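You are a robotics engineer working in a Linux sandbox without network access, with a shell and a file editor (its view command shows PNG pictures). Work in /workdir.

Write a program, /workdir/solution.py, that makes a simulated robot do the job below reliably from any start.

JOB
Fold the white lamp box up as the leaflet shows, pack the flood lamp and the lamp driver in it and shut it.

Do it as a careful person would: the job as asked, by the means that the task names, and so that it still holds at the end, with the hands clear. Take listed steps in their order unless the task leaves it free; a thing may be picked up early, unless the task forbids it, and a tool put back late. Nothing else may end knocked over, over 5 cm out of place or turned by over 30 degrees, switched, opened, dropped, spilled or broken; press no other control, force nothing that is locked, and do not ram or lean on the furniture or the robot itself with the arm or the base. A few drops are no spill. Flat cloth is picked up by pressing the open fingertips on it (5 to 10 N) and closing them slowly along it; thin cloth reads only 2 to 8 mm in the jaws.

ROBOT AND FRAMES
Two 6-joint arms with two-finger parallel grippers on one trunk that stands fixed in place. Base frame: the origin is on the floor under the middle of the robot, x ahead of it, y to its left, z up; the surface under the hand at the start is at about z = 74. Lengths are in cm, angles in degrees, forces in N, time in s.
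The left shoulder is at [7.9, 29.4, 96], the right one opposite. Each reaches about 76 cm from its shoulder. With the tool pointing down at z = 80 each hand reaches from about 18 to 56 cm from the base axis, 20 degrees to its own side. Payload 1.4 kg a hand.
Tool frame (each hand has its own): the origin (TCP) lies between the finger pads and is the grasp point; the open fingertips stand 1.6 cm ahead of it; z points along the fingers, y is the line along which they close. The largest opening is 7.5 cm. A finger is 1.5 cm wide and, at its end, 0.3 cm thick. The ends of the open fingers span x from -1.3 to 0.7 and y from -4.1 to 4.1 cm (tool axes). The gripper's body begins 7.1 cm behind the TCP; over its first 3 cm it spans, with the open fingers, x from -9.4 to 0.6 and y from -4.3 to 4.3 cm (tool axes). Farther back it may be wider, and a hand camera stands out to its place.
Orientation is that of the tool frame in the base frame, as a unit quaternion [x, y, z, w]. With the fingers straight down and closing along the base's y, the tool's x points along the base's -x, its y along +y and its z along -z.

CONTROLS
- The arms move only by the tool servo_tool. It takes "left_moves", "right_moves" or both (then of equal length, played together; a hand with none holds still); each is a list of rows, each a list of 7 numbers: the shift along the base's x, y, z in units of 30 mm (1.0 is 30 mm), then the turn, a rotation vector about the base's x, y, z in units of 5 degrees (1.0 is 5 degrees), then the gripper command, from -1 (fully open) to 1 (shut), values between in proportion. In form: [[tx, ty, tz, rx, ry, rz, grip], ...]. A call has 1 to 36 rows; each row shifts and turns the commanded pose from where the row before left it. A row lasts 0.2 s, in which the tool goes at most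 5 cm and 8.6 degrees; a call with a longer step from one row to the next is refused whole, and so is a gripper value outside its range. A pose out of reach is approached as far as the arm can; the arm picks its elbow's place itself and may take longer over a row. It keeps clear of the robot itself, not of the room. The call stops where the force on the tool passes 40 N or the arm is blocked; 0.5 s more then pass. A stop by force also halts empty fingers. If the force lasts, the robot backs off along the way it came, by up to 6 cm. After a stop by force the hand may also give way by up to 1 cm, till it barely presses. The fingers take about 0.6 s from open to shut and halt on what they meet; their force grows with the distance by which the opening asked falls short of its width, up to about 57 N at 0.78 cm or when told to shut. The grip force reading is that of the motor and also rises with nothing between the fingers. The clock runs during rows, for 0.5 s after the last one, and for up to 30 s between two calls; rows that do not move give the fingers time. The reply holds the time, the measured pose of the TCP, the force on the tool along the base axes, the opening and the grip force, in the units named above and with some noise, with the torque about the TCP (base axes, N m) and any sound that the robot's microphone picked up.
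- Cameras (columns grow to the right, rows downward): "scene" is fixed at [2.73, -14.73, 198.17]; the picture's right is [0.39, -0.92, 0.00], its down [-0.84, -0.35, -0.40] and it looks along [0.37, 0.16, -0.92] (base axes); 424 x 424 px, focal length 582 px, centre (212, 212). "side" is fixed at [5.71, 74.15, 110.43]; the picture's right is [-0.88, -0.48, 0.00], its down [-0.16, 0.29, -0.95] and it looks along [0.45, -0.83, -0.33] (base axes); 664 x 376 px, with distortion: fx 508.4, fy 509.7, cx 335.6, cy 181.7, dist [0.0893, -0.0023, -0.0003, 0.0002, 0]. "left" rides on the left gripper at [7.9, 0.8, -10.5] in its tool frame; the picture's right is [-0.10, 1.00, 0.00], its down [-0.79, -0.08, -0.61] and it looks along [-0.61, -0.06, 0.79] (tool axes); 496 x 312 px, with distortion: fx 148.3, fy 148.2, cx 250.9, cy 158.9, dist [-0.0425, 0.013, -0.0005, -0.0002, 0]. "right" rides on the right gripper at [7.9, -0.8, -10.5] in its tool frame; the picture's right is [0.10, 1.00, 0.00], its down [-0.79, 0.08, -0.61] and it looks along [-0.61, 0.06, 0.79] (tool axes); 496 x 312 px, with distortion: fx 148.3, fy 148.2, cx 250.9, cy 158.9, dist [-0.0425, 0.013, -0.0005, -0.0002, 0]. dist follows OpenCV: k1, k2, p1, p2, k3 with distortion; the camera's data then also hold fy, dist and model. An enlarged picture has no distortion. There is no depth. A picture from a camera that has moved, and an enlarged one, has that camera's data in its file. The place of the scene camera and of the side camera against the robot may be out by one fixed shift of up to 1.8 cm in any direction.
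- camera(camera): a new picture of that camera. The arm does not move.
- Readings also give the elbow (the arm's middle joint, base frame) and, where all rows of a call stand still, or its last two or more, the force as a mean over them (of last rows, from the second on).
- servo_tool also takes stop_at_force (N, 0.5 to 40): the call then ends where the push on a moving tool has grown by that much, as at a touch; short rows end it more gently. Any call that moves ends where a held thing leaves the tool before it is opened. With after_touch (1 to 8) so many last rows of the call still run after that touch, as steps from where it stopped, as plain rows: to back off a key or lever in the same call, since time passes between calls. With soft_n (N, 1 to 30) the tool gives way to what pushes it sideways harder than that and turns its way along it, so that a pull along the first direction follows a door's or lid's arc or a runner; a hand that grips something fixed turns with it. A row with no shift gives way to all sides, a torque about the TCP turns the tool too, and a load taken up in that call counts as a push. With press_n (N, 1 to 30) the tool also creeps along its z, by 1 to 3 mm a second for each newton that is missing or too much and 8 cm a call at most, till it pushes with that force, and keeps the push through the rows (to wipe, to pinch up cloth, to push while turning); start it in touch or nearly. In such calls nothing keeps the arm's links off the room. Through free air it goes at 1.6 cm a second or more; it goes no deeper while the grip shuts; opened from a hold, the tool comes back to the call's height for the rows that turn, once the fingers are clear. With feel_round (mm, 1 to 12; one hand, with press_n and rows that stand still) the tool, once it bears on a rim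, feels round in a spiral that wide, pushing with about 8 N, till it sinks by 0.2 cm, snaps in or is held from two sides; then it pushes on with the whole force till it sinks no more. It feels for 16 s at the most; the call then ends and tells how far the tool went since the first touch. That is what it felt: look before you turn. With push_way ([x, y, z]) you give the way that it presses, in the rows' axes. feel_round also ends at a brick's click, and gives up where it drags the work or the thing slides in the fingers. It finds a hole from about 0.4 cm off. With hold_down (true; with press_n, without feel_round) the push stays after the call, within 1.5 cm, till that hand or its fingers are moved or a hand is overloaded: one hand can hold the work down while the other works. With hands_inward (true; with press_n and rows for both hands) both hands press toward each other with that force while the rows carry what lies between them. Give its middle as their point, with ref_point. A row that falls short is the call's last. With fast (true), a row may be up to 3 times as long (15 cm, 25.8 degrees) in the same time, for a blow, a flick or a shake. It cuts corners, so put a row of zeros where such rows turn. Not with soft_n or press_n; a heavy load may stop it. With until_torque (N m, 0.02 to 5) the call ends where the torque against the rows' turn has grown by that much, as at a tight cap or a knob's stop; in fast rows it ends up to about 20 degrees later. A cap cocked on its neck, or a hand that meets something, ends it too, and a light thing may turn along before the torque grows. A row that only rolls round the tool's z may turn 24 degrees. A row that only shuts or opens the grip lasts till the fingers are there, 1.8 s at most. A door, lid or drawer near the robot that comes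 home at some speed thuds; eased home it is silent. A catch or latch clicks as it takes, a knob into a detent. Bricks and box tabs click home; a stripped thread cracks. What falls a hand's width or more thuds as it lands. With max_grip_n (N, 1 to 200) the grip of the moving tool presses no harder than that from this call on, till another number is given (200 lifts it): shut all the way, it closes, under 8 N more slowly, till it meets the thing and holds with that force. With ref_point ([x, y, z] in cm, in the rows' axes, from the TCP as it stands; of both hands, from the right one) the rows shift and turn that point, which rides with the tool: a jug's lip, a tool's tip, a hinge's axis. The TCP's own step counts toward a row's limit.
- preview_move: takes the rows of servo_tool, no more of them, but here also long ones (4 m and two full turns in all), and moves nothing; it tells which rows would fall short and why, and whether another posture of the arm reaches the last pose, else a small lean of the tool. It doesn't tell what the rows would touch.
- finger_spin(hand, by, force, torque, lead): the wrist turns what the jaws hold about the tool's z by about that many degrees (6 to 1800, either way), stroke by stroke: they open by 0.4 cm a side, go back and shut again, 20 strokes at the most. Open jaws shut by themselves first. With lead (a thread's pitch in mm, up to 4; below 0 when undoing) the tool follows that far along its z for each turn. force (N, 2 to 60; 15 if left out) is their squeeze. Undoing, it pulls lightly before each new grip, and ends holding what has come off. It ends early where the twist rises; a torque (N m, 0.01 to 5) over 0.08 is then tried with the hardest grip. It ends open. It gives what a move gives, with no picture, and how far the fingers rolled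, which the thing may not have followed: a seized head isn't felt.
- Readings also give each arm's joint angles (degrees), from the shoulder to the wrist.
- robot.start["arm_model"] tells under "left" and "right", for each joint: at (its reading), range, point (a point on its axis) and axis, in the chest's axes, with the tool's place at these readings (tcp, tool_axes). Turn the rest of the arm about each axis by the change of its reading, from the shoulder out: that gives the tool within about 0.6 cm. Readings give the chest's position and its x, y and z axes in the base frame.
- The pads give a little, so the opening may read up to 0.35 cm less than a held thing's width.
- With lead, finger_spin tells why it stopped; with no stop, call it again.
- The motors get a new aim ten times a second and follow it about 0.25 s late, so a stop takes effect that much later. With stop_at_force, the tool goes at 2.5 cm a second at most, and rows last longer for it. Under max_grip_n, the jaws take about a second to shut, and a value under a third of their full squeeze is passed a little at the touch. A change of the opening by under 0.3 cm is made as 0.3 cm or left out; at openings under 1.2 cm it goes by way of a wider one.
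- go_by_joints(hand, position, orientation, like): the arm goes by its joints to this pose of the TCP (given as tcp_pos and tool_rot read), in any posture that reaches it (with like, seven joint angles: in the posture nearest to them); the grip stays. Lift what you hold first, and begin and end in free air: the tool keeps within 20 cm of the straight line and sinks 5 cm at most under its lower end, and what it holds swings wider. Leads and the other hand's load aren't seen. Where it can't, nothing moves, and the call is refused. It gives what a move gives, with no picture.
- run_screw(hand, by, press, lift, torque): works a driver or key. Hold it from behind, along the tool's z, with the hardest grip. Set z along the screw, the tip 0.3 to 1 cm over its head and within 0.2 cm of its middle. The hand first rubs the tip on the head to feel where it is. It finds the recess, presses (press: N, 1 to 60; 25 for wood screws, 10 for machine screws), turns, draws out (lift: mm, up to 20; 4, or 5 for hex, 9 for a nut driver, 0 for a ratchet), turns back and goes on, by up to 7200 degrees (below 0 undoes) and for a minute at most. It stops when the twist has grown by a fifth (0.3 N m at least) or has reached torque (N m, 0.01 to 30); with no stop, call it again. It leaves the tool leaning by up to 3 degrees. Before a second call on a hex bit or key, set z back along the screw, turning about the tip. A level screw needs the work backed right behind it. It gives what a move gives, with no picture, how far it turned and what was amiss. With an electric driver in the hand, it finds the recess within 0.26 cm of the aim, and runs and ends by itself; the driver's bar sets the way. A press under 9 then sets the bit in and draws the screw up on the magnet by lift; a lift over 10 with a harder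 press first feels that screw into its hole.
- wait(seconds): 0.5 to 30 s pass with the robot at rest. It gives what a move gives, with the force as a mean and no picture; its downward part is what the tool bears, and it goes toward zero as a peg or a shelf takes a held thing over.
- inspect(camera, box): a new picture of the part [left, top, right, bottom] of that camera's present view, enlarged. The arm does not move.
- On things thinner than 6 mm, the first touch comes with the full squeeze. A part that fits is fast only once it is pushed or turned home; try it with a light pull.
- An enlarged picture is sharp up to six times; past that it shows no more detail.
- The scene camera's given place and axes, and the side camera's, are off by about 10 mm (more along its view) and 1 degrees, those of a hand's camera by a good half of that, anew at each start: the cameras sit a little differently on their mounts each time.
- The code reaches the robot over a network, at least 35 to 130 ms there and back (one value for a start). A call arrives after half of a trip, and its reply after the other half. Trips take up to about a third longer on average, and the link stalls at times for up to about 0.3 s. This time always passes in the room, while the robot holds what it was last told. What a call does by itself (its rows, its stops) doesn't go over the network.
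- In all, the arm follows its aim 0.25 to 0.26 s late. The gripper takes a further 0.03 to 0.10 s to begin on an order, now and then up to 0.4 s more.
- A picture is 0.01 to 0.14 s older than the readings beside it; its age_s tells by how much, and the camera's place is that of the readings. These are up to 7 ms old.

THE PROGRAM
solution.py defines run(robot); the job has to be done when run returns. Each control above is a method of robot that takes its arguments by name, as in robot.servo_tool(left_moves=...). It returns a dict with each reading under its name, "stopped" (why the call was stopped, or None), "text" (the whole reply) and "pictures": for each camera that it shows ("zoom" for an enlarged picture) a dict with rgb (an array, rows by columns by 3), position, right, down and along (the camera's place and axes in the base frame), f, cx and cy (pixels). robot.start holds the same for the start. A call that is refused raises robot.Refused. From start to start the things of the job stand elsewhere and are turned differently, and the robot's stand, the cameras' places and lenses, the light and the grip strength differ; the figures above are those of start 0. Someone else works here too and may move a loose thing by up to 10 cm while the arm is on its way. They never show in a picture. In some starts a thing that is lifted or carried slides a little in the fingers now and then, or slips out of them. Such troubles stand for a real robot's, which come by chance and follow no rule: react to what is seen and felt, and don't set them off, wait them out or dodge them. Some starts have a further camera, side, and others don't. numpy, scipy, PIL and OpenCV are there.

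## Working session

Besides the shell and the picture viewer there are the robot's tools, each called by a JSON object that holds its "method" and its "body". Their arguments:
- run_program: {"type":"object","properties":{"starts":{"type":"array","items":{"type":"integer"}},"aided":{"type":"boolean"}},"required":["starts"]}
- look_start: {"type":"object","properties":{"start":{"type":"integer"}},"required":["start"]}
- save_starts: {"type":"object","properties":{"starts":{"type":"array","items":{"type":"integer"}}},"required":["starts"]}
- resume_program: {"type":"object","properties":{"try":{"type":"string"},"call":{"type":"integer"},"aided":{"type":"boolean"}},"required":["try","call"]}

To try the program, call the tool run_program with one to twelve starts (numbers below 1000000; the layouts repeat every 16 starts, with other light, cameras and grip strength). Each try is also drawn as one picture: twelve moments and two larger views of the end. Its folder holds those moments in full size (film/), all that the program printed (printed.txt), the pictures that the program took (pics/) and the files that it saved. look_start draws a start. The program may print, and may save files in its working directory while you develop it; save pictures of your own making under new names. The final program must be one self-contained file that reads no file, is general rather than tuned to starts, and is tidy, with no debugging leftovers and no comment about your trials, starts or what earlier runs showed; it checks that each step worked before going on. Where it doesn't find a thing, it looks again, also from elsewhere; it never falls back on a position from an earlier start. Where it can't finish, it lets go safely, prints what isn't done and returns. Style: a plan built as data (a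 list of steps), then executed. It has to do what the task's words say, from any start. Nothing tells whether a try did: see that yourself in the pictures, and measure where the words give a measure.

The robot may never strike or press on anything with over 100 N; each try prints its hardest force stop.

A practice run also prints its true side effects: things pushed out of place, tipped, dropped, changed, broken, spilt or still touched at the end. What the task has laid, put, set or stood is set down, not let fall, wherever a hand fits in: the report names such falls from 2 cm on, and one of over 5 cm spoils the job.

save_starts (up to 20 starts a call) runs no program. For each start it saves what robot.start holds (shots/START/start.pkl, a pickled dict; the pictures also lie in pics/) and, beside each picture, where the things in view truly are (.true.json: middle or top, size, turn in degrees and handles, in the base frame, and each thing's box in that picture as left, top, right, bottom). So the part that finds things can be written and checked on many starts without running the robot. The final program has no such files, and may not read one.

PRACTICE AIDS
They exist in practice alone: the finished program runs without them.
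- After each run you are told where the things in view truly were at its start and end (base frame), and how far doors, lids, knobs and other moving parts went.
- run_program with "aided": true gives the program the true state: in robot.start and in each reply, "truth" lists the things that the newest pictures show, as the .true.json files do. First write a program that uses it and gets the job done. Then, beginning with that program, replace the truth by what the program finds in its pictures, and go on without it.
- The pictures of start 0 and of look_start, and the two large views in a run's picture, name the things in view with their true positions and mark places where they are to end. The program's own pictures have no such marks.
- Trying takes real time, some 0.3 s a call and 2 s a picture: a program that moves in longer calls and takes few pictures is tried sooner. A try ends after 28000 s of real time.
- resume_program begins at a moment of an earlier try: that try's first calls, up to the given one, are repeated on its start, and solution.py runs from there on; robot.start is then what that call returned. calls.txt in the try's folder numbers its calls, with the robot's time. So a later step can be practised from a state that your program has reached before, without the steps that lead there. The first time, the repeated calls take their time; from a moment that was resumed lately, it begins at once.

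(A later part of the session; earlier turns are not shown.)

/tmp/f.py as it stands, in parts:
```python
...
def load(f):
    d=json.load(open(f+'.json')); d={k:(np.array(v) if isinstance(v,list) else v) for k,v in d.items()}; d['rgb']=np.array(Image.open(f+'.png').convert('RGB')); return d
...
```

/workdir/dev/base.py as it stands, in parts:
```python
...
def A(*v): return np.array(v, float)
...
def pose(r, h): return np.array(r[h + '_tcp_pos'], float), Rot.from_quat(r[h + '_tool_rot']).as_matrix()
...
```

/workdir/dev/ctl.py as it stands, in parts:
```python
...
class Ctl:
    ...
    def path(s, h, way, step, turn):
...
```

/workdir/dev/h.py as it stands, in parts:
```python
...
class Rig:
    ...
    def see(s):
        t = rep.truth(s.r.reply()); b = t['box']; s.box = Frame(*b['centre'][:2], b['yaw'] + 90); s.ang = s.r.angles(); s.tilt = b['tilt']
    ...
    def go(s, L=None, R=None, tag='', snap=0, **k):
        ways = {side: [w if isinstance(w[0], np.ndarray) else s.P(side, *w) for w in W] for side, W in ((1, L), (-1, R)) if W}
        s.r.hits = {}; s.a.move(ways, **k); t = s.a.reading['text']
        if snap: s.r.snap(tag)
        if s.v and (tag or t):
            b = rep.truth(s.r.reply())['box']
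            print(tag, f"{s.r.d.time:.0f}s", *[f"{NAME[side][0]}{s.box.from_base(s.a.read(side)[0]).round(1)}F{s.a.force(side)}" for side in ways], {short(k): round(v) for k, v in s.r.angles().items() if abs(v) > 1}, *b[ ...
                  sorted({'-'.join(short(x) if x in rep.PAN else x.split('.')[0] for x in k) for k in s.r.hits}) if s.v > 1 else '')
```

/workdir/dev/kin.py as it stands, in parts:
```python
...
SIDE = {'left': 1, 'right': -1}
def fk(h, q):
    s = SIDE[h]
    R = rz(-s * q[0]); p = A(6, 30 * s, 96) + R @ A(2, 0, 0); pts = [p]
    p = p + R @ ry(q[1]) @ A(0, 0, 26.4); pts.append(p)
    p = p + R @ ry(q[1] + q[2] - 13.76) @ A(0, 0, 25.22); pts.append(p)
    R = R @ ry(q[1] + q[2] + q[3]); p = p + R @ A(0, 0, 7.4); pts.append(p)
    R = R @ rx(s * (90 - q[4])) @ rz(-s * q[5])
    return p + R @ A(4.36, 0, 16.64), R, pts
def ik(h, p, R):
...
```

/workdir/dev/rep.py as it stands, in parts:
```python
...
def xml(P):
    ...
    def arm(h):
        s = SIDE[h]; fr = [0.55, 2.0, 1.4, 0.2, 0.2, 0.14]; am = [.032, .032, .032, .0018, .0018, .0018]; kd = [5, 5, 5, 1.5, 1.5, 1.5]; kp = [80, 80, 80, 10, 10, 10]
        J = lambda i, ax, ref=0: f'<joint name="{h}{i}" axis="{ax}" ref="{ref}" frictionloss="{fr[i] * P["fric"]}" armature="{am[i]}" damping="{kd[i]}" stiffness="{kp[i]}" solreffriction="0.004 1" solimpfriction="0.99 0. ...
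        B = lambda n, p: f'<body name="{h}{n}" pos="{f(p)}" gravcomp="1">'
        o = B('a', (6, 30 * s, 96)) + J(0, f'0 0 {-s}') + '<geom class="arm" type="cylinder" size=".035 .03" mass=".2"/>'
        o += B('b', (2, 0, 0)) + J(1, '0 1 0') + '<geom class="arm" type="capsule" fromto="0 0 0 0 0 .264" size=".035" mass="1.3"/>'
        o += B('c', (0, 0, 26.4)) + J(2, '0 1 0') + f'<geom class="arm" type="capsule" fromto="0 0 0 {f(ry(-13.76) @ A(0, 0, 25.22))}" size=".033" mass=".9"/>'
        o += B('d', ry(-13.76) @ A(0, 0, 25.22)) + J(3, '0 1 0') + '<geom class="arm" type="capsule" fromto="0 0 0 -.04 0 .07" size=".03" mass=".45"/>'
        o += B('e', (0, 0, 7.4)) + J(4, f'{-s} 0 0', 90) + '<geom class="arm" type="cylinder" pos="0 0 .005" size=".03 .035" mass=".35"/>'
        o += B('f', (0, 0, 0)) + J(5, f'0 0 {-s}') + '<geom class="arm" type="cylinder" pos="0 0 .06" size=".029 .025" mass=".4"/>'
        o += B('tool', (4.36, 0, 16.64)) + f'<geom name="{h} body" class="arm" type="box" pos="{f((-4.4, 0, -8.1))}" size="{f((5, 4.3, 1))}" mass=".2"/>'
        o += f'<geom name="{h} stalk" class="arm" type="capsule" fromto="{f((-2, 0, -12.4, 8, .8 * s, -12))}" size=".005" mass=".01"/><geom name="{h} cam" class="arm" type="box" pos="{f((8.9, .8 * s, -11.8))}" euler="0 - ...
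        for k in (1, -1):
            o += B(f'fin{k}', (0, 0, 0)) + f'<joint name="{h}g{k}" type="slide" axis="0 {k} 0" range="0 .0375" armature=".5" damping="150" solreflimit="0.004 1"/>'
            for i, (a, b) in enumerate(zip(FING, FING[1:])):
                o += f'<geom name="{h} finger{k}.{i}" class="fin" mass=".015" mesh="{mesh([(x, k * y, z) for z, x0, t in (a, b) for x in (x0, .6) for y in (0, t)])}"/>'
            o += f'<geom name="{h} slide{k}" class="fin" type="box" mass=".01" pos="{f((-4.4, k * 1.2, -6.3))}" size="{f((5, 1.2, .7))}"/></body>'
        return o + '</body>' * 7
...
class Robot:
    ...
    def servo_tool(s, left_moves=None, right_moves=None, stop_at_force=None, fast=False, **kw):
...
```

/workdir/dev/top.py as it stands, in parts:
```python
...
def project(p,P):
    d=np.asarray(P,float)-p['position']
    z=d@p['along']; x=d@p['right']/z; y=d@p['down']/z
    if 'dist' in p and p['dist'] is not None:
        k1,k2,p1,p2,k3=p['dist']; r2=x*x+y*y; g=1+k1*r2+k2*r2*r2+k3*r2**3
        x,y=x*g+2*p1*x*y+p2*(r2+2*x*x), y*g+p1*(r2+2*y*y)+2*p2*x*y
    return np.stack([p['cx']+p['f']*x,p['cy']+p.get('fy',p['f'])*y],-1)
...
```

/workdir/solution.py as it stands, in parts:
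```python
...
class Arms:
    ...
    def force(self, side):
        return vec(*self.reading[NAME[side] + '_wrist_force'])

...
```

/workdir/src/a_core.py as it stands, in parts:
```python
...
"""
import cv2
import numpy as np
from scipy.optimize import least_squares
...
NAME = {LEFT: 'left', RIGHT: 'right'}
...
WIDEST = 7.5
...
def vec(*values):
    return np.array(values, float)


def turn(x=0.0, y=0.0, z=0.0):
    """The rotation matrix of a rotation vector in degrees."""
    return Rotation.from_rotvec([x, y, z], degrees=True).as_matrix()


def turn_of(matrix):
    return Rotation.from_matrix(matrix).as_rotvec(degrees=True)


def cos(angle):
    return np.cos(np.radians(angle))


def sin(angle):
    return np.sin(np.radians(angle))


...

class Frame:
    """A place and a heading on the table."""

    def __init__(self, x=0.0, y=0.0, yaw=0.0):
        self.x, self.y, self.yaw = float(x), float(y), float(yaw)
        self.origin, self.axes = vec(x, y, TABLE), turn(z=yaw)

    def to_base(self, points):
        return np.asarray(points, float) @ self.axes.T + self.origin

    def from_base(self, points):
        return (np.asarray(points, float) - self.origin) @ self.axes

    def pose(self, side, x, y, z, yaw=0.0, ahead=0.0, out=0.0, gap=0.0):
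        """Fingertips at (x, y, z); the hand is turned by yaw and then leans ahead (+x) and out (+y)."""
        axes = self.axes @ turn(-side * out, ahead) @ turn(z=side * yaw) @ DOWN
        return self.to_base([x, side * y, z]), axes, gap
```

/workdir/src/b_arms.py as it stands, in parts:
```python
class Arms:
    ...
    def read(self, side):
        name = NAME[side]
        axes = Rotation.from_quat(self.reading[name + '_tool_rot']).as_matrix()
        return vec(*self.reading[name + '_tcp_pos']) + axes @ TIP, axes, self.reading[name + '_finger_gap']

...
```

```bash
cd /workdir && cat > /tmp/cal.py <<'E'
exec(open('dev/base.py').read()+open('dev/kin.py').read())
from scipy.optimize import least_squares
O=pickle.load(open('/tmp/pnp.pkl','rb'))
def rv(v): return Rot.from_rotvec(v,degrees=True).as_matrix()
def grav(h,q):
    def U(q):
        p,R,P=fk(h,q); return 9.81e-2*(1.3*(P[0]+P[1])[2]/2+.9*(P[1]+P[2])[2]/2+.8*P[3][2]+.75*(P[3]+R@A(0,0,7))[2])
    return np.array([(U(q+np.eye(6)[i]*.01)-U(q))/np.radians(.01) for i in range(6)])
for name,mask in (('cam only',[0]*6+[1]*6+[0]*4),('joints+cam',[1]*5+[0]+[1]*6+[0]*4),('joints+cam+sag',[1]*5+[0]+[1]*6+[1]*4)):
  mask=np.array(mask,bool); print(name)
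  for st in (6,22):
    for h in SIDE:
        D=[o for o in O if o[0]==st and o[1]==h and o[2]=='free']; X=[]
        for o in D:
            p,R=pose(o[3],h); q=ik(h,p,R)[0]; tip=p+R@A(0,0,1.6); X.append((q,grav(h,q),tip+o[5],rv(o[4][3:])@R))
        def res(z):
            x=np.zeros(16); x[mask]=z; out=[]
            for q,g,tip,R in X:
                p1,R1,_=fk(h,q+x[:6]-np.r_[0,x[12:16],0]*g); p1=p1+R1@(A(0,0,1.6)+x[6:9]); R1=R1@rv(x[9:12])
                out.append(np.r_[tip-p1,.3*Rot.from_matrix(R@R1.T).as_rotvec(degrees=True)])
            return np.r_[np.ravel(out),z*.02]
        r=least_squares(res,np.zeros(mask.sum())); E=r.fun[:len(X)*6].reshape(-1,6)
        print(' ',st,h,r.x,'rms',E[:,:3].std(0),(E[:,3:].std(0)/.3))
E
python3 /tmp/cal.py
```

```text
cam only
  6 left [-0.26  0.5   0.79 -1.34  0.39  3.12] rms [0.16 0.2  0.15] [0.65 0.8  0.64]
  6 right [-0.67  0.01  0.62  2.27  1.18  0.3 ] rms [0.13 0.29 0.16] [0.43 1.04 0.59]
  22 left [ 0.27  0.59  0.66 -1.39  1.25  4.  ] rms [0.17 0.21 0.14] [0.57 0.75 0.65]
  22 right [ 0.3   0.36  0.94  1.77  1.29 -0.37] rms [0.12 0.3  0.16] [0.38 1.02 0.63]
joints+cam
  6 left [ 0.22  1.21 -1.43  1.82  1.21 -0.32  0.19  0.58  0.   -0.34  3.24] rms [0.12 0.18 0.12] [0.41 0.25 0.25]
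  6 right [ 0.77  1.01 -1.55  1.53  1.99 -0.62  0.22  0.53  0.72  0.44  0.75] rms [0.13 0.23 0.13] [0.27 0.28 0.28]
  22 left [ 0.25  1.2  -1.33  1.75  0.98  0.15  0.34  0.44 -0.21  0.43  4.11] rms [0.12 0.2  0.12] [0.33 0.26 0.26]
  22 right [ 0.78  1.12 -1.79  1.74  1.9   0.37  0.55  0.87  0.29  0.49  0.05] rms [0.12 0.22 0.13] [0.28 0.31 0.29]
joints+cam+sag
  6 left [ 0.21  2.51 -1.27  1.83  1.07 -0.31  0.26  0.64 -0.11 -0.41  3.28 -0.16 -0.08  0.7   0.23] rms [0.1  0.16 0.13] [0.36 0.25 0.24]
  6 right [ 0.91  1.83 -1.49  1.47  2.12 -0.6   0.18  0.54  0.66  0.42  0.92 -0.11 -0.05  1.18 -0.15] rms [0.07 0.21 0.11] [0.24 0.3  0.28]
  22 left [ 0.24  2.31 -1.21  1.76  0.87  0.16  0.39  0.49 -0.31  0.37  4.14 -0.14 -0.06  0.55  0.16] rms [0.11 0.18 0.12] [0.28 0.29 0.26]
  22 right [ 0.88  1.65 -1.88  1.74  2.    0.38  0.52  0.91  0.22  0.46  0.18 -0.08 -0.01  0.94  0.01] rms [0.09 0.2  0.12] [0.26 0.34 0.29]
```

```bash
cd /workdir && python3 - <<'E'
import pickle,numpy as np,cv2,sys
sys.path.insert(0,'dev'); from top import project
from PIL import Image
from scipy.spatial.transform import Rotation as Rot
ims=[]
for s in range(8):
    st=pickle.load(open(f'shots/{s}/start.pkl','rb'))
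    for h in ('left','right'):
        p=st['pictures'][h]; R=Rot.from_quat(st[h+'_tool_rot']).as_matrix(); t=np.array(st[h+'_tcp_pos'])
        uv=project(p,np.array([[.6,y,1.6] for y in (3.9,-3.9)])@R.T+t)
        im=(255*(p['rgb'][120:200,180:320]/255.)**.6).astype(np.uint8); im=cv2.resize(im,None,fx=3,fy=3,interpolation=cv2.INTER_CUBIC)
        for u,v in uv: cv2.circle(im,(int((u-180)*3),int((v-120)*3)),2,(255,0,0),-1)
        ims.append(im)
Image.fromarray(np.vstack([np.hstack(ims[i:i+4]) for i in range(0,16,4)])).save('pics/m.png')
E
```

```text
(no output)
```

View /workdir/pics/m.png

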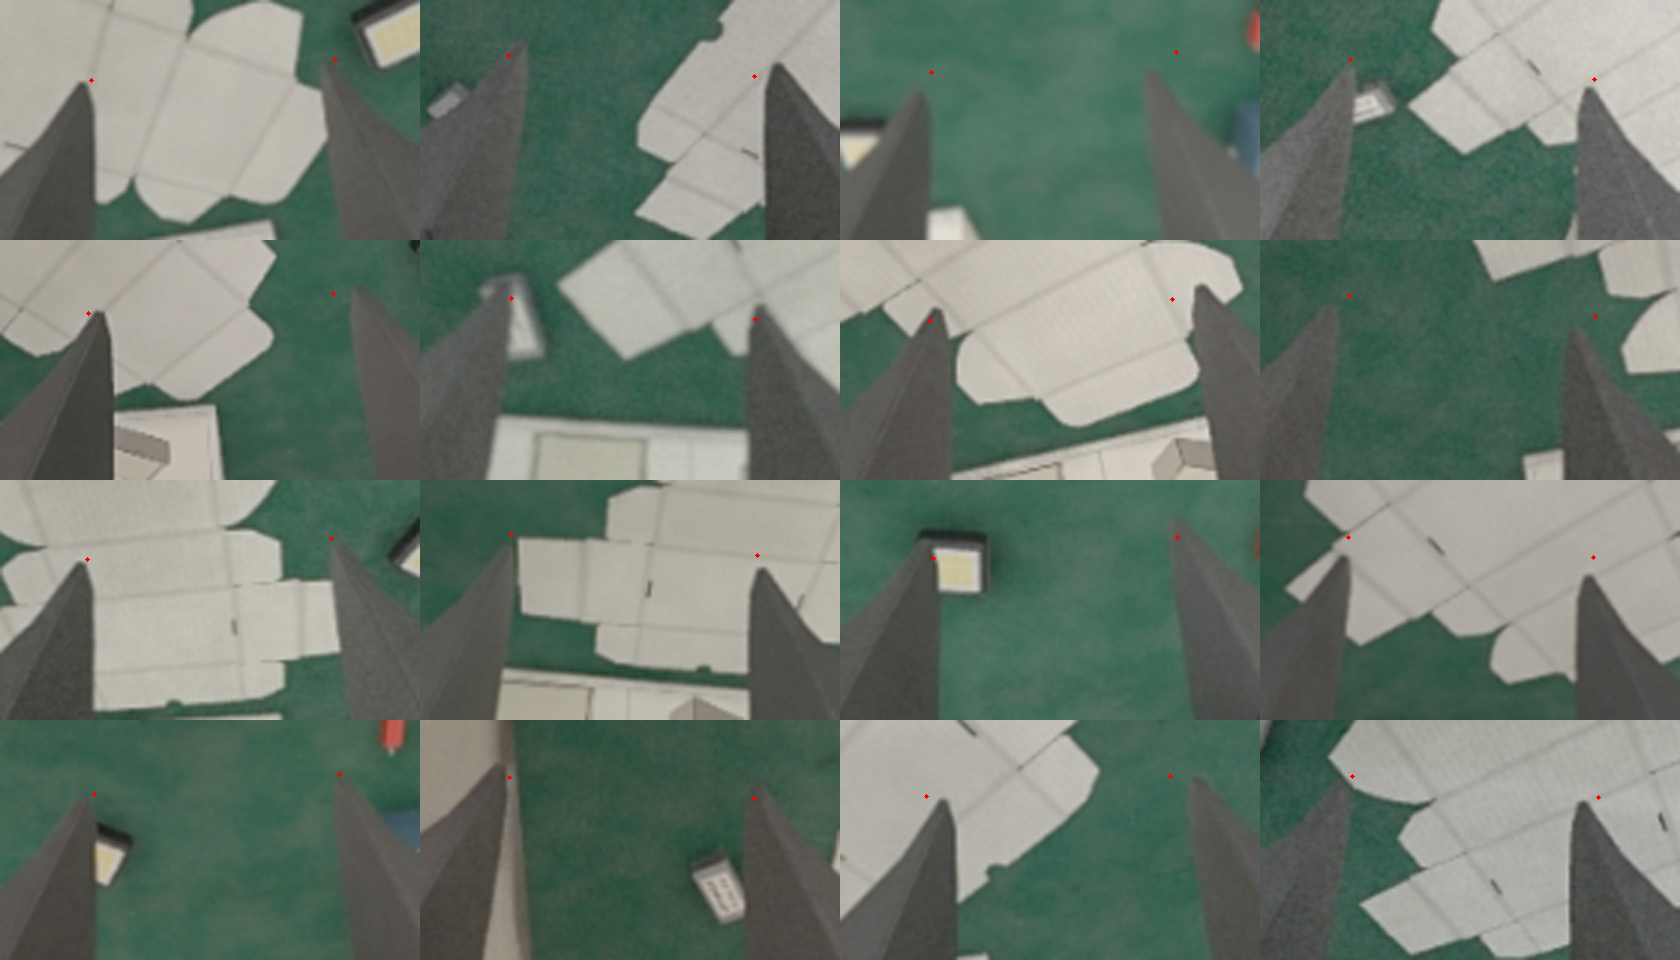

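```bash
cd /workdir && cat > /tmp/fit.py <<'E'
exec(open('dev/base.py').read()+open('dev/kin.py').read())
TIP=A(0.05,0,1.6)
L=pickle.load(open(f'runs/015_start6/log.pkl','rb'))
for h,s in list(SIDE.items())[1:]:
    Q=lambda a: ik(h,a[0]-a[1]@TIP,a[1])[0]
    for e in L[:22]:
        q=ik(h,*pose(e['r'],h))[0]; p,R=pose(e['r'],h)
        a,b=e['old'][s],e['aim'][s]; m=(a[0]*.15+b[0]*.85,Rot.from_rotvec(.85*Rot.from_matrix(b[1]@a[1].T).as_rotvec()).as_matrix()@a[1])
        print('last',(Q(b)-Q(m)).round(1),'E',(Q(b)-q).round(1),'Ej',(Q(b)-np.delete(e['r'][h+'_joint angles'],2)).round(1),'tip',(p+R@TIP-b[0]).round(1))
E
python3 /tmp/fit.py
```

```text
last [ 6.6  5.5 -6.4  0.9 -0.   6.5] E [-0.2  1.  -1.2  0.8  0.6  1.7] Ej [-0.1  1.  -1.2  0.8  0.6  1.7] tip [-0.3  0.1  0. ]
last [ 0.9  0.8  2.9 -3.7  0.   0.9] E [-0.4  0.2  0.4 -2.1  0.5  0.5] Ej [-0.4  0.2  0.3 -2.1  0.5  0.6] tip [-0.7  0.1  0.4]
last [-1.2  1.4  0.  -1.4  0.  -1.2] E [-0.2  0.5 -0.  -0.9  0.3 -1.4] Ej [-0.3  0.5  0.1 -0.9  0.2 -1.5] tip [-0.3  0.3  0.3]
last [ -0.9   0.8  -2.7   5.4  -5.4 -15.6] E [-0.2 -0.2 -1.   1.5 -1.6 -2.6] Ej [-0.3 -0.2 -1.   1.6 -1.6 -2.7] tip [-0.2 -0.4 -0.6]
last [ 1.   1.4  1.7 -2.6 -0.2  0.8] E [ 0.5  0.2  0.3 -1.5 -1.1  0.8] Ej [ 0.4  0.2  0.2 -1.4 -1.2  0.6] tip [-0.1 -0.6  0. ]
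last [-0.7  2.5 -6.2  4.3  2.5  5.6] E [-0.6  1.  -0.6  2.1  1.1  1.6] Ej [-0.6  1.  -0.5  2.   1.1  1.6] tip [0.7 0.7 0.4]
last [ 1.7 -0.7  1.  -1.6  5.3  7.3] E [ 0.2 -1.5  1.1 -1.3  1.2  1.5] Ej [ 0.2 -1.6  1.2 -1.4  1.2  1.5] tip [-0.2  0.1 -0.5]
last [ 0.2  0.3  3.  -3.8 -1.3  0.5] E [ 0.2 -1.1  1.  -3.4 -1.4  0.6] Ej [ 0.3 -1.2  1.1 -3.4 -1.3  0.7] tip [-0.8 -0.9 -0.6]
last [-2.7  5.7 -7.2  8.7 -6.6 -2.9] E [-0.   0.6 -0.5  2.3 -2.6 -1.2] Ej [-0.   0.6 -0.3  2.2 -2.6 -1.1] tip [ 0.4 -0.5 -0.6]
last [ 0.5  2.5 -1.5 -1.8  0.   1. ] E [ 0.2  0.4 -0.4 -1.4 -1.   1.1] Ej [ 0.2  0.4 -0.4 -1.4 -1.   1.1] tip [-0.5 -0.3 -0.1]
last [ 2.1 -0.4 -3.3  6.2  8.2  6.3] E [ 0.1 -1.2 -0.8  1.7  2.   1.8] Ej [ 0.1 -1.3 -0.7  1.6  2.   1.8] tip [-0.1  0.5 -0.9]
last [-0.6  0.5  2.3 -2.8 -0.1 -0.6] E [ 0.1  0.4  0.2 -2.9  0.2 -0.4] Ej [ 0.1  0.3  0.2 -2.8  0.2 -0.4] tip [-1.   0.   0.3]
last [ 1.  -1.7 -1.9  5.7 -2.4 -7.7] E [ 0.4 -1.  -1.2  0.9 -0.9 -1.2] Ej [ 0.3 -1.  -1.2  1.  -0.9 -1.1] tip [-0.4 -0.3 -0.9]
last [-0.9  2.6 -0.1 -3.4  1.4  3. ] E [-0.8  0.5  0.1 -0.9  0.8  1.1] Ej [-0.8  0.4  0.2 -1.   0.9  1.1] tip [-0.2  0.6  0.4]
last [ 2.2  1.6 -4.2  3.9  0.2 -7.7] E [-0.1  1.2 -1.2  1.4 -0.7 -2.2] Ej [-0.1  1.2 -1.1  1.4 -0.7 -2.3] tip [ 0.1 -0.1  0.2]
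last [-1.1 -3.   5.  -3.9  0.8  3.4] E [-0.8 -1.   0.7 -2.2  0.4  1.1] Ej [-0.8 -1.2  0.9 -2.3  0.4  1.1] tip [-0.8  0.4 -0.2]
last [ 0.6  0.3 -1.5  2.4 -2.1 -1.4] E [-0.1 -0.9 -0.6  0.8 -1.5 -1.4] Ej [-0.2 -0.9 -0.6  0.8 -1.5 -1.4] tip [-0.2 -0.3 -0.7]
last [-0.9  2.3 -2.6 -0.5 -0.2 -0.8] E [-0.2  1.3 -1.7  0.2 -1.4 -1.2] Ej [-0.3  1.1 -1.5  0.2 -1.4 -1.2] tip [-0.8 -0.1 -0. ]
last [ 0.8 -0.2  0.8  0.9 -0.2  5.8] E [ 0.3 -0.2  0.7  0.6  0.3  2.3] Ej [ 0.3 -0.3  0.7  0.7  0.4  2.4] tip [ 0.7 -0.2  0. ]
last [-0.1 -2.3  3.1 -0.7  0.3 -7.6] E [ 0.1 -0.7  0.1 -0.6  0.7 -2.1] Ej [ 0.1 -0.8  0.2 -0.6  0.7 -2.2] tip [-0.5  0.3 -0.1]
last [ 0.3  1.5 -3.3  1.4  0.5  5. ] E [ 0.2  1.2 -1.2  1.6  0.8  2.3] Ej [ 0.2  1.2 -1.1  1.6  0.8  2.2] tip [ 0.2 -0.   0.2]
last [-2.6 -1.9  3.  -1.3 -0.5  0.4] E [-0.1 -0.7  0.7 -1.5 -1.4  0.8] Ej [-0.1 -0.8  0.8 -1.4 -1.4  0.8] tip [-0.4 -0.4 -0.2]
```

```bash
cd /workdir && python3 - <<'E'
s=open('src/a_core.py').read()
s=s.replace('''import cv2
''','''from typing import NamedTuple

import cv2
''')
s=s.replace('''class Frame:''','''class Pose(NamedTuple):
    """Where the fingertips are, how the hand is turned and opened, and the force with which it pushes."""
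    tip: np.ndarray
    axes: np.ndarray
    gap: float = 0.0
    push: np.ndarray = np.zeros(3)

    def toward(self, other, share):
        axes = turn(*turn_of(other.axes @ self.axes.T) * share) @ self.axes
        return Pose(self.tip + (other.tip - self.tip) * share, axes, self.gap + (other.gap - self.gap) * share,
                    self.push + (other.push - self.push) * share)


class Frame:''')
s=s.replace('''out=0.0, gap=0.0):''','''out=0.0, gap=0.0, push=(0, 0, 0)):''').replace('''return self.to_base([x, side * y, z]), axes, gap''','''return Pose(self.to_base([x, side * y, z]), axes, gap, self.axes @ (vec(1, side, 1) * push))''')
open('src/a_core.py','w').write(s)
E
cat > src/b_arms.py <<'E'
FLANGE = np.array([4.36, 0.0, 16.64])
UPPER_ARM, FOREARM, WRIST_LINK, FOREARM_BEND = 26.4, 25.22, 7.4, 13.76
JOINT_RANGE = np.array([[-148, 173], [-88, 118], [2, 175], [-88, 88], [2, 178], [-118, 118]])
STIFFNESS = np.array([80.0, 80.0, 80.0, 10.0, 10.0, 10.0])
FRICTION = np.array([0.15, 0.8, 0.6, 1.1, 0.9, 1.0])


def forward(side, joints):
    """The tool's place and axes for six joint angles, and a point on and the way of each joint's axis."""
    swing = turn(z=-side * joints[0])
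    base = vec(6, 30 * side, 96)
    shoulder = base + swing @ vec(2, 0, 0)
    elbow = shoulder + swing @ turn(y=joints[1])[:, 2] * UPPER_ARM
    cuff = elbow + swing @ turn(y=joints[1] + joints[2] - FOREARM_BEND)[:, 2] * FOREARM
    link = swing @ turn(y=sum(joints[1:4]))
    wrist = cuff + link[:, 2] * WRIST_LINK
    axes = link @ turn(x=side * (90 - joints[4])) @ turn(z=-side * joints[5])
    ways = [vec(0, 0, -side), swing[:, 1], swing[:, 1], swing[:, 1], -side * link[:, 0], -side * axes[:, 2]]
    return wrist + axes @ FLANGE, axes, np.array([base, shoulder, elbow, cuff, wrist, wrist]), np.array(ways)


def inverse(side, place, axes):
    """The joint angles for a tool pose, and the margin in degrees by which the arm reaches it."""
    wrist = place - axes @ FLANGE - vec(6, 30 * side, 96)
    bearing = np.degrees(np.arctan2(wrist[1], wrist[0]))
    pitch, roll, spin = Rotation.from_matrix(turn(z=-bearing) @ axes).as_euler('YXZ', degrees=True)
    pitch %= 360
    far, high = np.hypot(*wrist[:2]) - 2 - WRIST_LINK * sin(pitch), wrist[2] - WRIST_LINK * cos(pitch)
    span = np.hypot(far, high)
    bend = np.degrees(np.arccos(np.clip((span ** 2 - UPPER_ARM ** 2 - FOREARM ** 2) / (2 * UPPER_ARM * FOREARM), -1, 1)))
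    shoulder = np.degrees(np.arctan2(far, high) - np.arctan2(FOREARM * sin(bend), UPPER_ARM + FOREARM * cos(bend)))
    elbow = bend + FOREARM_BEND
    joints = vec(-side * bearing, shoulder, elbow, pitch - shoulder - elbow, 90 - side * roll, -side * spin)
    margin = min(np.min(joints - JOINT_RANGE[:, 0]), np.min(JOINT_RANGE[:, 1] - joints), 4 * (UPPER_ARM + FOREARM - span))
    return joints, margin


class Arm:
    """One soft arm. It turns a wanted pose into a command that allows for joint errors, friction and load."""

    def __init__(self, side, reading):
        self.side, self.name = side, NAME[side]
        self.errors, self.tip = np.zeros(6), TIP.copy()
        self.note(reading)
        self.aim = self.pose()
        self.rest()

    def note(self, reading):
        self.place = vec(*reading[self.name + '_tcp_pos'])
        self.axes = Rotation.from_quat(reading[self.name + '_tool_rot']).as_matrix()
        self.joints = inverse(self.side, self.place, self.axes)[0]
        self.gap, self.force = reading[self.name + '_finger_gap'], vec(*reading[self.name + '_wrist_force'])

    def pose(self):
        place, axes = forward(self.side, self.joints + self.errors)[:2]
        return Pose(place + axes @ self.tip, axes, self.gap)

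    def rest(self):
        """After a stop the robot's command is the measured pose."""
        self.aim = self.pose()._replace(gap=self.aim.gap)
        self.command, self.wanted, self.lead = (self.place, self.axes), self.joints, np.zeros(6)

    def joints_for(self, pose):
        joints, margin = inverse(self.side, pose.tip - pose.axes @ self.tip, pose.axes)
        return joints - self.errors, margin

    def give(self, joints, push):
        """How far the joints give way when the fingertips push with this force."""
        place, axes, points, ways = forward(self.side, joints)
        return np.degrees(np.cross(ways, place + axes @ TIP - points) @ push / 100 / STIFFNESS)

    def row(self, pose):
        joints = self.joints_for(pose)[0]
        wanted = joints + self.give(joints, pose.push)
        self.lead = np.clip(self.lead + 4 * (wanted - self.wanted), -FRICTION, FRICTION)
        place, axes = forward(self.side, wanted + self.lead)[:2]
        shift, rotation = place - self.command[0], turn_of(axes @ self.command[1].T)
        self.aim, self.wanted, self.command = pose, wanted, (place, axes)
        return [float(v) for v in (*shift / 3, *rotation / 5, np.clip(1 - 2 * pose.gap / WIDEST, -1, 1))]


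class Arms(dict):
    """Both arms, by side."""

    def __init__(self, robot):
        super().__init__({side: Arm(side, robot.start) for side in NAME})
        self.robot, self.reading = robot, robot.start

    def move(self, ways, step=3.5, swing=7.0):
        """ways: for each side a list of poses. The hands pass their n-th poses together."""
        paths = {side: [self[side].aim] for side in ways}
        for k in range(max(map(len, ways.values()))):
            legs = {side: (paths[side][-1], way[min(k, len(way) - 1)]) for side, way in ways.items()}
            count = int(np.ceil(max(max(np.linalg.norm(b.tip - a.tip) / step, np.linalg.norm(turn_of(b.axes @ a.axes.T)) / swing, 0.1)
                                    for a, b in legs.values())))
            for side, (a, b) in legs.items():
                paths[side] += [a.toward(b, n / count) for n in range(1, count + 1)]
        for first in range(1, len(next(iter(paths.values()))), 36):
            rows = {NAME[side] + '_moves': [self[side].row(pose) for pose in path[first:first + 36]] for side, path in paths.items()}
            every = np.array(sum(rows.values(), []))
            long_rows = np.linalg.norm(every[:, :3], axis=1).max() > 1.65 or np.linalg.norm(every[:, 3:6], axis=1).max() > 1.7
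            self.reading = self.robot.servo_tool(**rows, **({'fast': True} if long_rows else {}))
            for arm in self.values():
                arm.note(self.reading)
            if self.reading['stopped'] or 'out of reach' in self.reading['text']:
                for side in ways:
                    self[side].rest()
                return False
        return True


E
python3 - <<'E'
s=open('/workdir/dev/h.py').read()
s=s.replace("w if isinstance(w[0], np.ndarray) else","w if isinstance(w, Pose) else").replace("s.a.read(side)[0]","s.a[side].pose().tip").replace("s.a.force(side)","s.a[side].force")
open('/workdir/dev/h.py','w').write(s)
s=open('/workdir/dev/rep.py').read()
s=s.replace("fr = [0.55, 2.0, 1.4, 0.2, 0.2, 0.14]","fr = [0.3, 1.3, 0.9, 0.22, 0.18, 0.2]")
open('/workdir/dev/rep.py','w').write(s)
E
cat > /tmp/s1.py <<'E'
exec(open('/workdir/dev/h.py').read())
def hold(g,side,x,y,o,F=15,other=None):
    k='L' if side>0 else 'R'; kw={}
    g.go(**{k:[(x,y,2)+o]}); g.go(**{k:[(x,y,.15)+o,(x,y,.15)+o+(0,(0,0,-F/2)),(x,y,.15)+o+(0,(0,0,-F))]},step=.8)
def flick(g,side,edge,n,o,radius,angles,push=5,keep=4,step=6,snap=0):
    n=vec(*n,0); e=vec(*edge,0)+n*.3; k='L' if side>0 else 'R'
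    def P(p,F=(0,0,0)): return tuple(p)+o+(0,F)
    g.go(**{k:[P(e+n*.7+[0,0,2])]})
    g.go(**{k:[P(e+n*.7),P(e+n*.7,(0,0,-5))]},step=.8)
    z=g.box.from_base(g.a[side].pose().tip)[2]; e[2]=z
    m=vec(np.sign(n[0]),0,0) if abs(n[0])>.7 else vec(0,1,0)
    W=[P(e,-n*push-[0,0,N]) for N in (5,3.5,2,.5,-1)]
    W+=[P(e+m*radius*(cos(a)-1)+[0,0,radius*sin(a)],-keep*(n*cos(a)+[0,0,sin(a)])) for a in angles]
    g.go(**{k:W},step=step,tag='flick',snap=snap)
    p=g.box.from_base(g.a[side].aim.tip)*[1,side,1]
    g.go(**{k:[P(p+n*3+[0,0,2])]},tag='off',snap=snap)
def back(g,lean=7,angles=(15,30,45),keep=2,cy=9.5,**k):
    o=(-90,-3,35); g.go(R=[(-1,1,10)+o], L=[(21,cy+.3,8,65)]); hold(g,-1,-1,1,o)
    flick(g,1,(20.9-(cy-7.75)*.354,cy),(.943,.333),(65,-lean*.943,-lean*.333),15.3,angles,keep=keep,**k)
def front(g,lean=7,y=3,out=35,angles=(55,),**k):
    o=(-90,0,40); g.go(R=[(0,2,8)+o], L=[(-12.3,y+6,12,-90,lean,out)]); hold(g,-1,0,2,o)
    flick(g,1,(-11.27,y),(-1,0),(-90,lean,out),6.2,angles,**k)
def side(g,lean=7,x=-2.5,angles=(45,),yaw=0,r=7,**k):
    o=(-90,0,35); g.go(R=[(-1,0,8)+o], L=[(x,22,8,yaw,0,-lean)]); hold(g,-1,-1,0,o)
    flick(g,1,(x,21.15),(0,1),(yaw,0,-lean),r,angles,**k)
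def trial(a):
    fn,kw,P=a; g=Rig(x=28 if fn=='back' else 35,verbose=0,**P); globals()[fn](g,**kw); g.see()
    return '/'.join(f'{g.ang[k]:.0f}' for k in dict(back=('back wall','lid'),front=('front wall',),side=('left outer wall','left wall top','left inner wall'))[fn])
VAR=[dict(),dict(imp=3),dict(m=1.0),dict(m=1.0,imp=3),dict(fric=1.4,err=1,seed=1),dict(fric=.7,err=1,seed=2),dict(err=1,seed=3,imp=5)]
if __name__=='__main__':
    from multiprocessing import Pool
    with Pool(2) as p:
        for fn,kw in [('back',{}),('back',dict(keep=1.2)),('back',dict(angles=(22,45),step=7)),('front',{}),('front',dict(angles=(35,70))),('front',dict(angles=(80,),step=9)),('side',{}),('side',dict(angles=(70,),step=9)),('side',dict(angles=(50,),r=12,step=12))]:
            print(fn,kw,*p.map(trial,[(fn,kw,P) for P in VAR]))
E
time python3 /tmp/s1.py
```

```text
back {} 17/-1 9/-2 0/-0 0/-0 0/-0 0/-0 0/-0
back {'keep': 1.2} 0/-0 0/-0 0/-0 0/-0 0/-0 0/-0 0/-0
back {'angles': (22, 45), 'step': 7} 0/-0 1/-1 0/-0 0/-0 0/-0 0/-0 0/-0
front {} 31 0 19 0 28 34 0
front {'angles': (35, 70)} 31 0 10 0 28 35 0
front {'angles': (80,), 'step': 9} 44 0 3 0 39 49 0
side {} 0/9/8 0/-0/-0 0/-0/-0 0/-0/-0 0/8/8 0/11/10 0/-0/-0
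side {'angles': (70,), 'step': 9} 0/12/18 0/-0/-0 0/16/13 0/-0/-0 0/18/22 0/12/18 0/-0/-0
side {'angles': (50,), 'r': 12, 'step': 12} 0/5/6 0/-0/-0 0/7/4 0/-0/-0 0/5/6 0/5/5 0/-0/-0
real	0m51.941s
user	1m35.234s
sys	0m0.185s
```

View /workdir/pics/all_top.png

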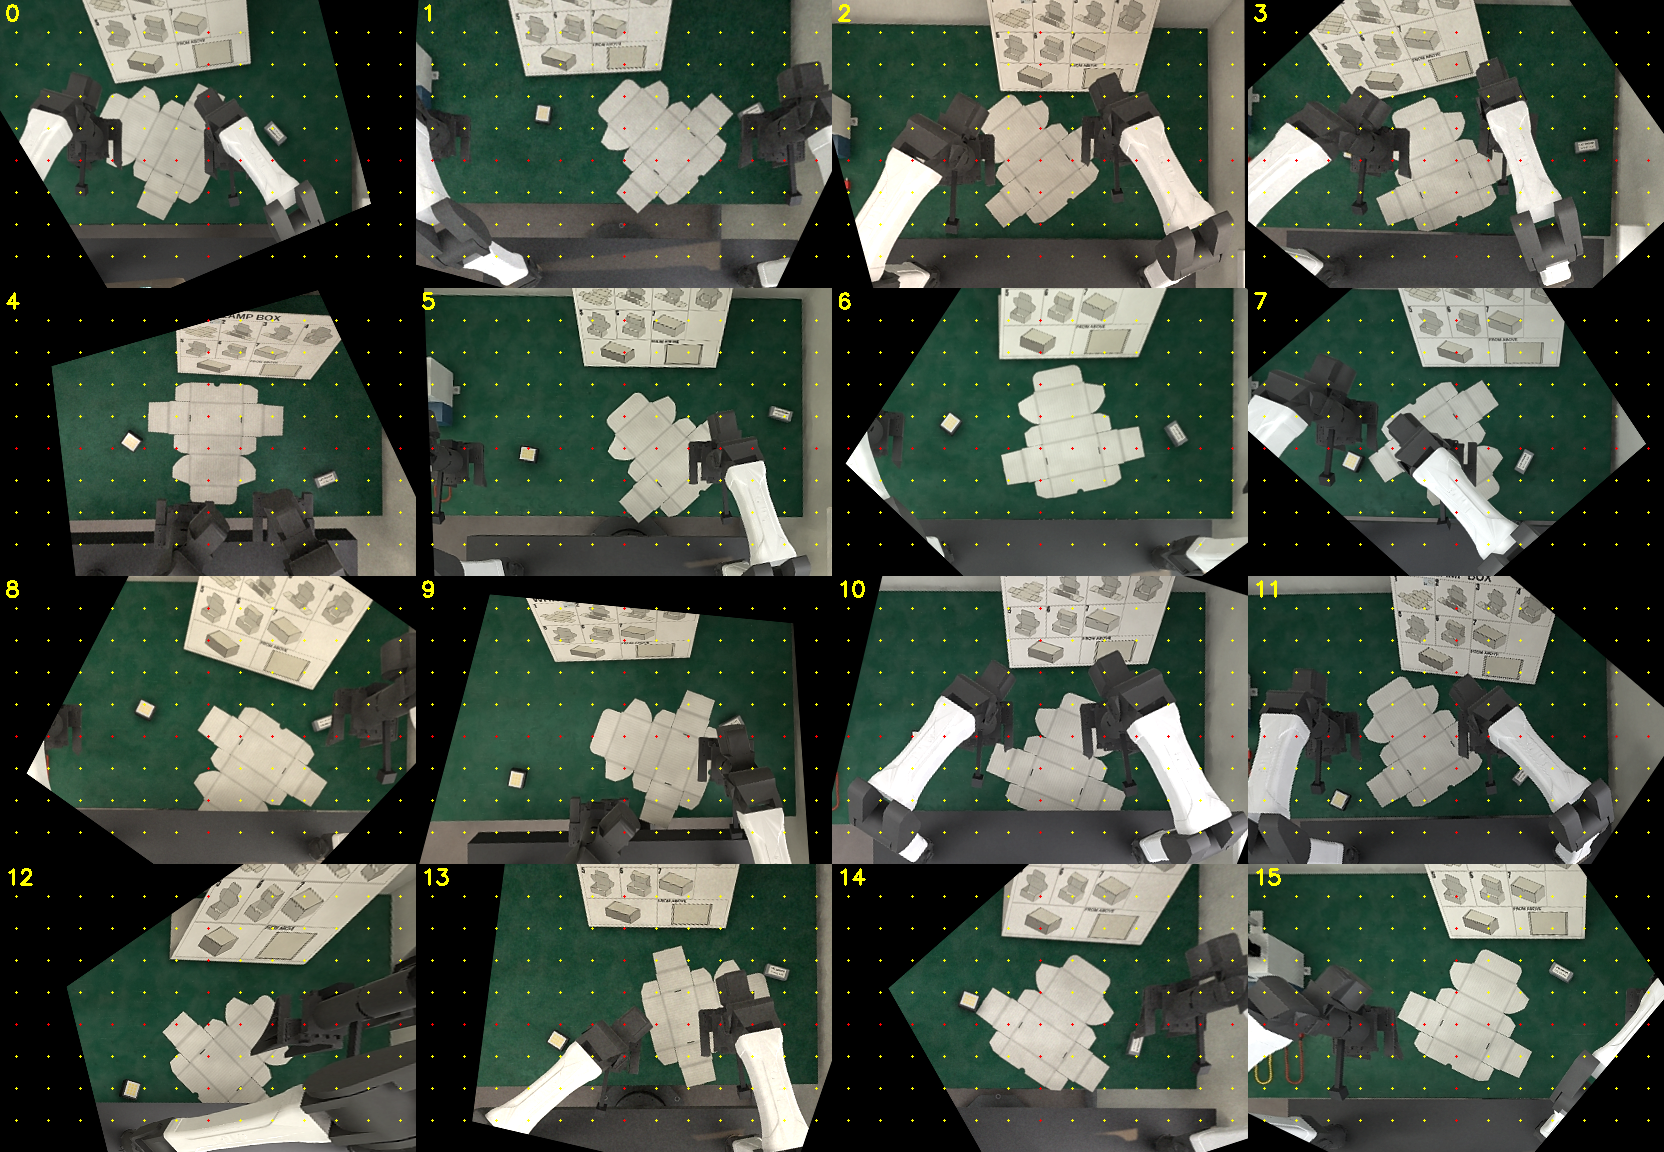

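```bash
cd /workdir && python3 - <<'E'
import pickle,json,glob,numpy as np
for s in range(16):
    st=pickle.load(open(f'shots/{s}/start.pkl','rb')); p=st['pictures']['scene']; T={}
    for f in glob.glob(f'shots/{s}/pics/*.true.json'):
        for t in json.load(open(f))['things']: T[t['name']]=t
    g=lambda n:(*T[n]['centre'][:2],T[n]['yaw']) if n in T else None
    print(s,np.round(p['position']).astype(int),np.round(p['along'],2),int(p['f']),'L',np.round(st['left_tcp_pos']).astype(int),'R',np.round(st['right_tcp_pos']).astype(int),g('flood lamp'),g('lamp driver'),[ (n,t.get('centre')) for n,t in T.items() if 'lamp' not in n and abs(t.get('centre',[0,99])[1])<48][:2])
E
```

```text
0 [  3 -15 198] [ 0.37  0.16 -0.92] 582 L [34 21 95] R [ 31 -11  95] (42.2, 34.8, 115.0) (49.5, -24.1, 42.0) []
1 [ 18  10 178] [ 0.3  -0.08 -0.95] 347 L [36 47 95] R [ 34 -25 101] (54.2, 28.6, 172.0) (54.9, -35.1, -62.0) []
2 [ 23  -4 172] [ 0.21  0.03 -0.98] 336 L [ 30  15 102] R [ 36 -16  95] (41.8, 35.8, 142.0) (49.4, -25.0, -168.0) []
3 [ 17 -23 174] [ 0.18  0.17 -0.97] 385 L [31 12 95] R [ 35 -17  95] (40.8, 31.5, 168.0) (44.3, -39.6, -80.0) []
4 [ 65   4 168] [-0.31 -0.09 -0.95] 415 L [27  4 99] R [ 29 -16 101] (42.3, 21.8, -126.0) (29.7, -39.1, -69.0) []
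5 [ 22  -6 183] [ 0.2  -0.02 -0.98] 339 L [30 39 95] R [ 31 -24  95] (41.4, 29.4, 81.0) (54.8, -50.3, -106.0) []
6 [ 12  17 175] [ 0.25 -0.24 -0.94] 401 L [29 42 98] R [ 23 -50  95] (45.5, 28.2, -37.0) (42.7, -39.7, -148.0) []
7 [ 25 -20 172] [ 0.21  0.18 -0.96] 472 L [35 19 95] R [27 -4 95] (33.9, 31.2, -24.0) (35.1, -21.2, -27.0) []
8 [ 15  13 174] [ 0.24 -0.17 -0.95] 444 L [30 38 95] R [ 32 -28 103] (47.3, 19.3, -116.0) (44.1, -36.4, 110.0) []
9 [ 63  -4 175] [-0.31  0.03 -0.95] 403 L [ 27   5 100] R [ 38 -24  95] (30.5, 33.3, 168.0) (45.9, -33.2, 118.0) []
10 [ 18   0 178] [ 0.11 -0.03 -0.99] 342 L [32 10 95] R [ 29 -16 102] (37.7, 33.8, 85.0) (44.5, -26.8, 81.0) []
11 [ 17  -2 178] [ 0.1   0.15 -0.98] 327 L [32 28 95] R [32 -8 95] (22.6, 35.9, 154.0) (29.8, -20.9, -42.0) []
12 [ 11  61 147] [ 0.18 -0.71 -0.69] 410 L [27  3 95] R [ 33 -21  95] (20.9, 25.4, -16.0) (24.5, -43.1, 148.0) []
13 [ 28  -8 179] [ 0.19 -0.04 -0.98] 406 L [27  1 95] R [ 31 -24  98] (36.1, 21.7, 57.0) (56.2, -45.1, -107.0) []
14 [ 14  31 171] [ 0.23 -0.4  -0.89] 463 L [27 45 97] R [ 34 -20  95] (47.8, 21.9, 70.0) (35.5, -28.2, 165.0) []
15 [ 14 -36 172] [ 0.31  0.36 -0.88] 388 L [ 26   8 100] R [ 32 -53  95] (42.6, 28.4, -130.0) (55.9, -32.1, -120.0) []
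```

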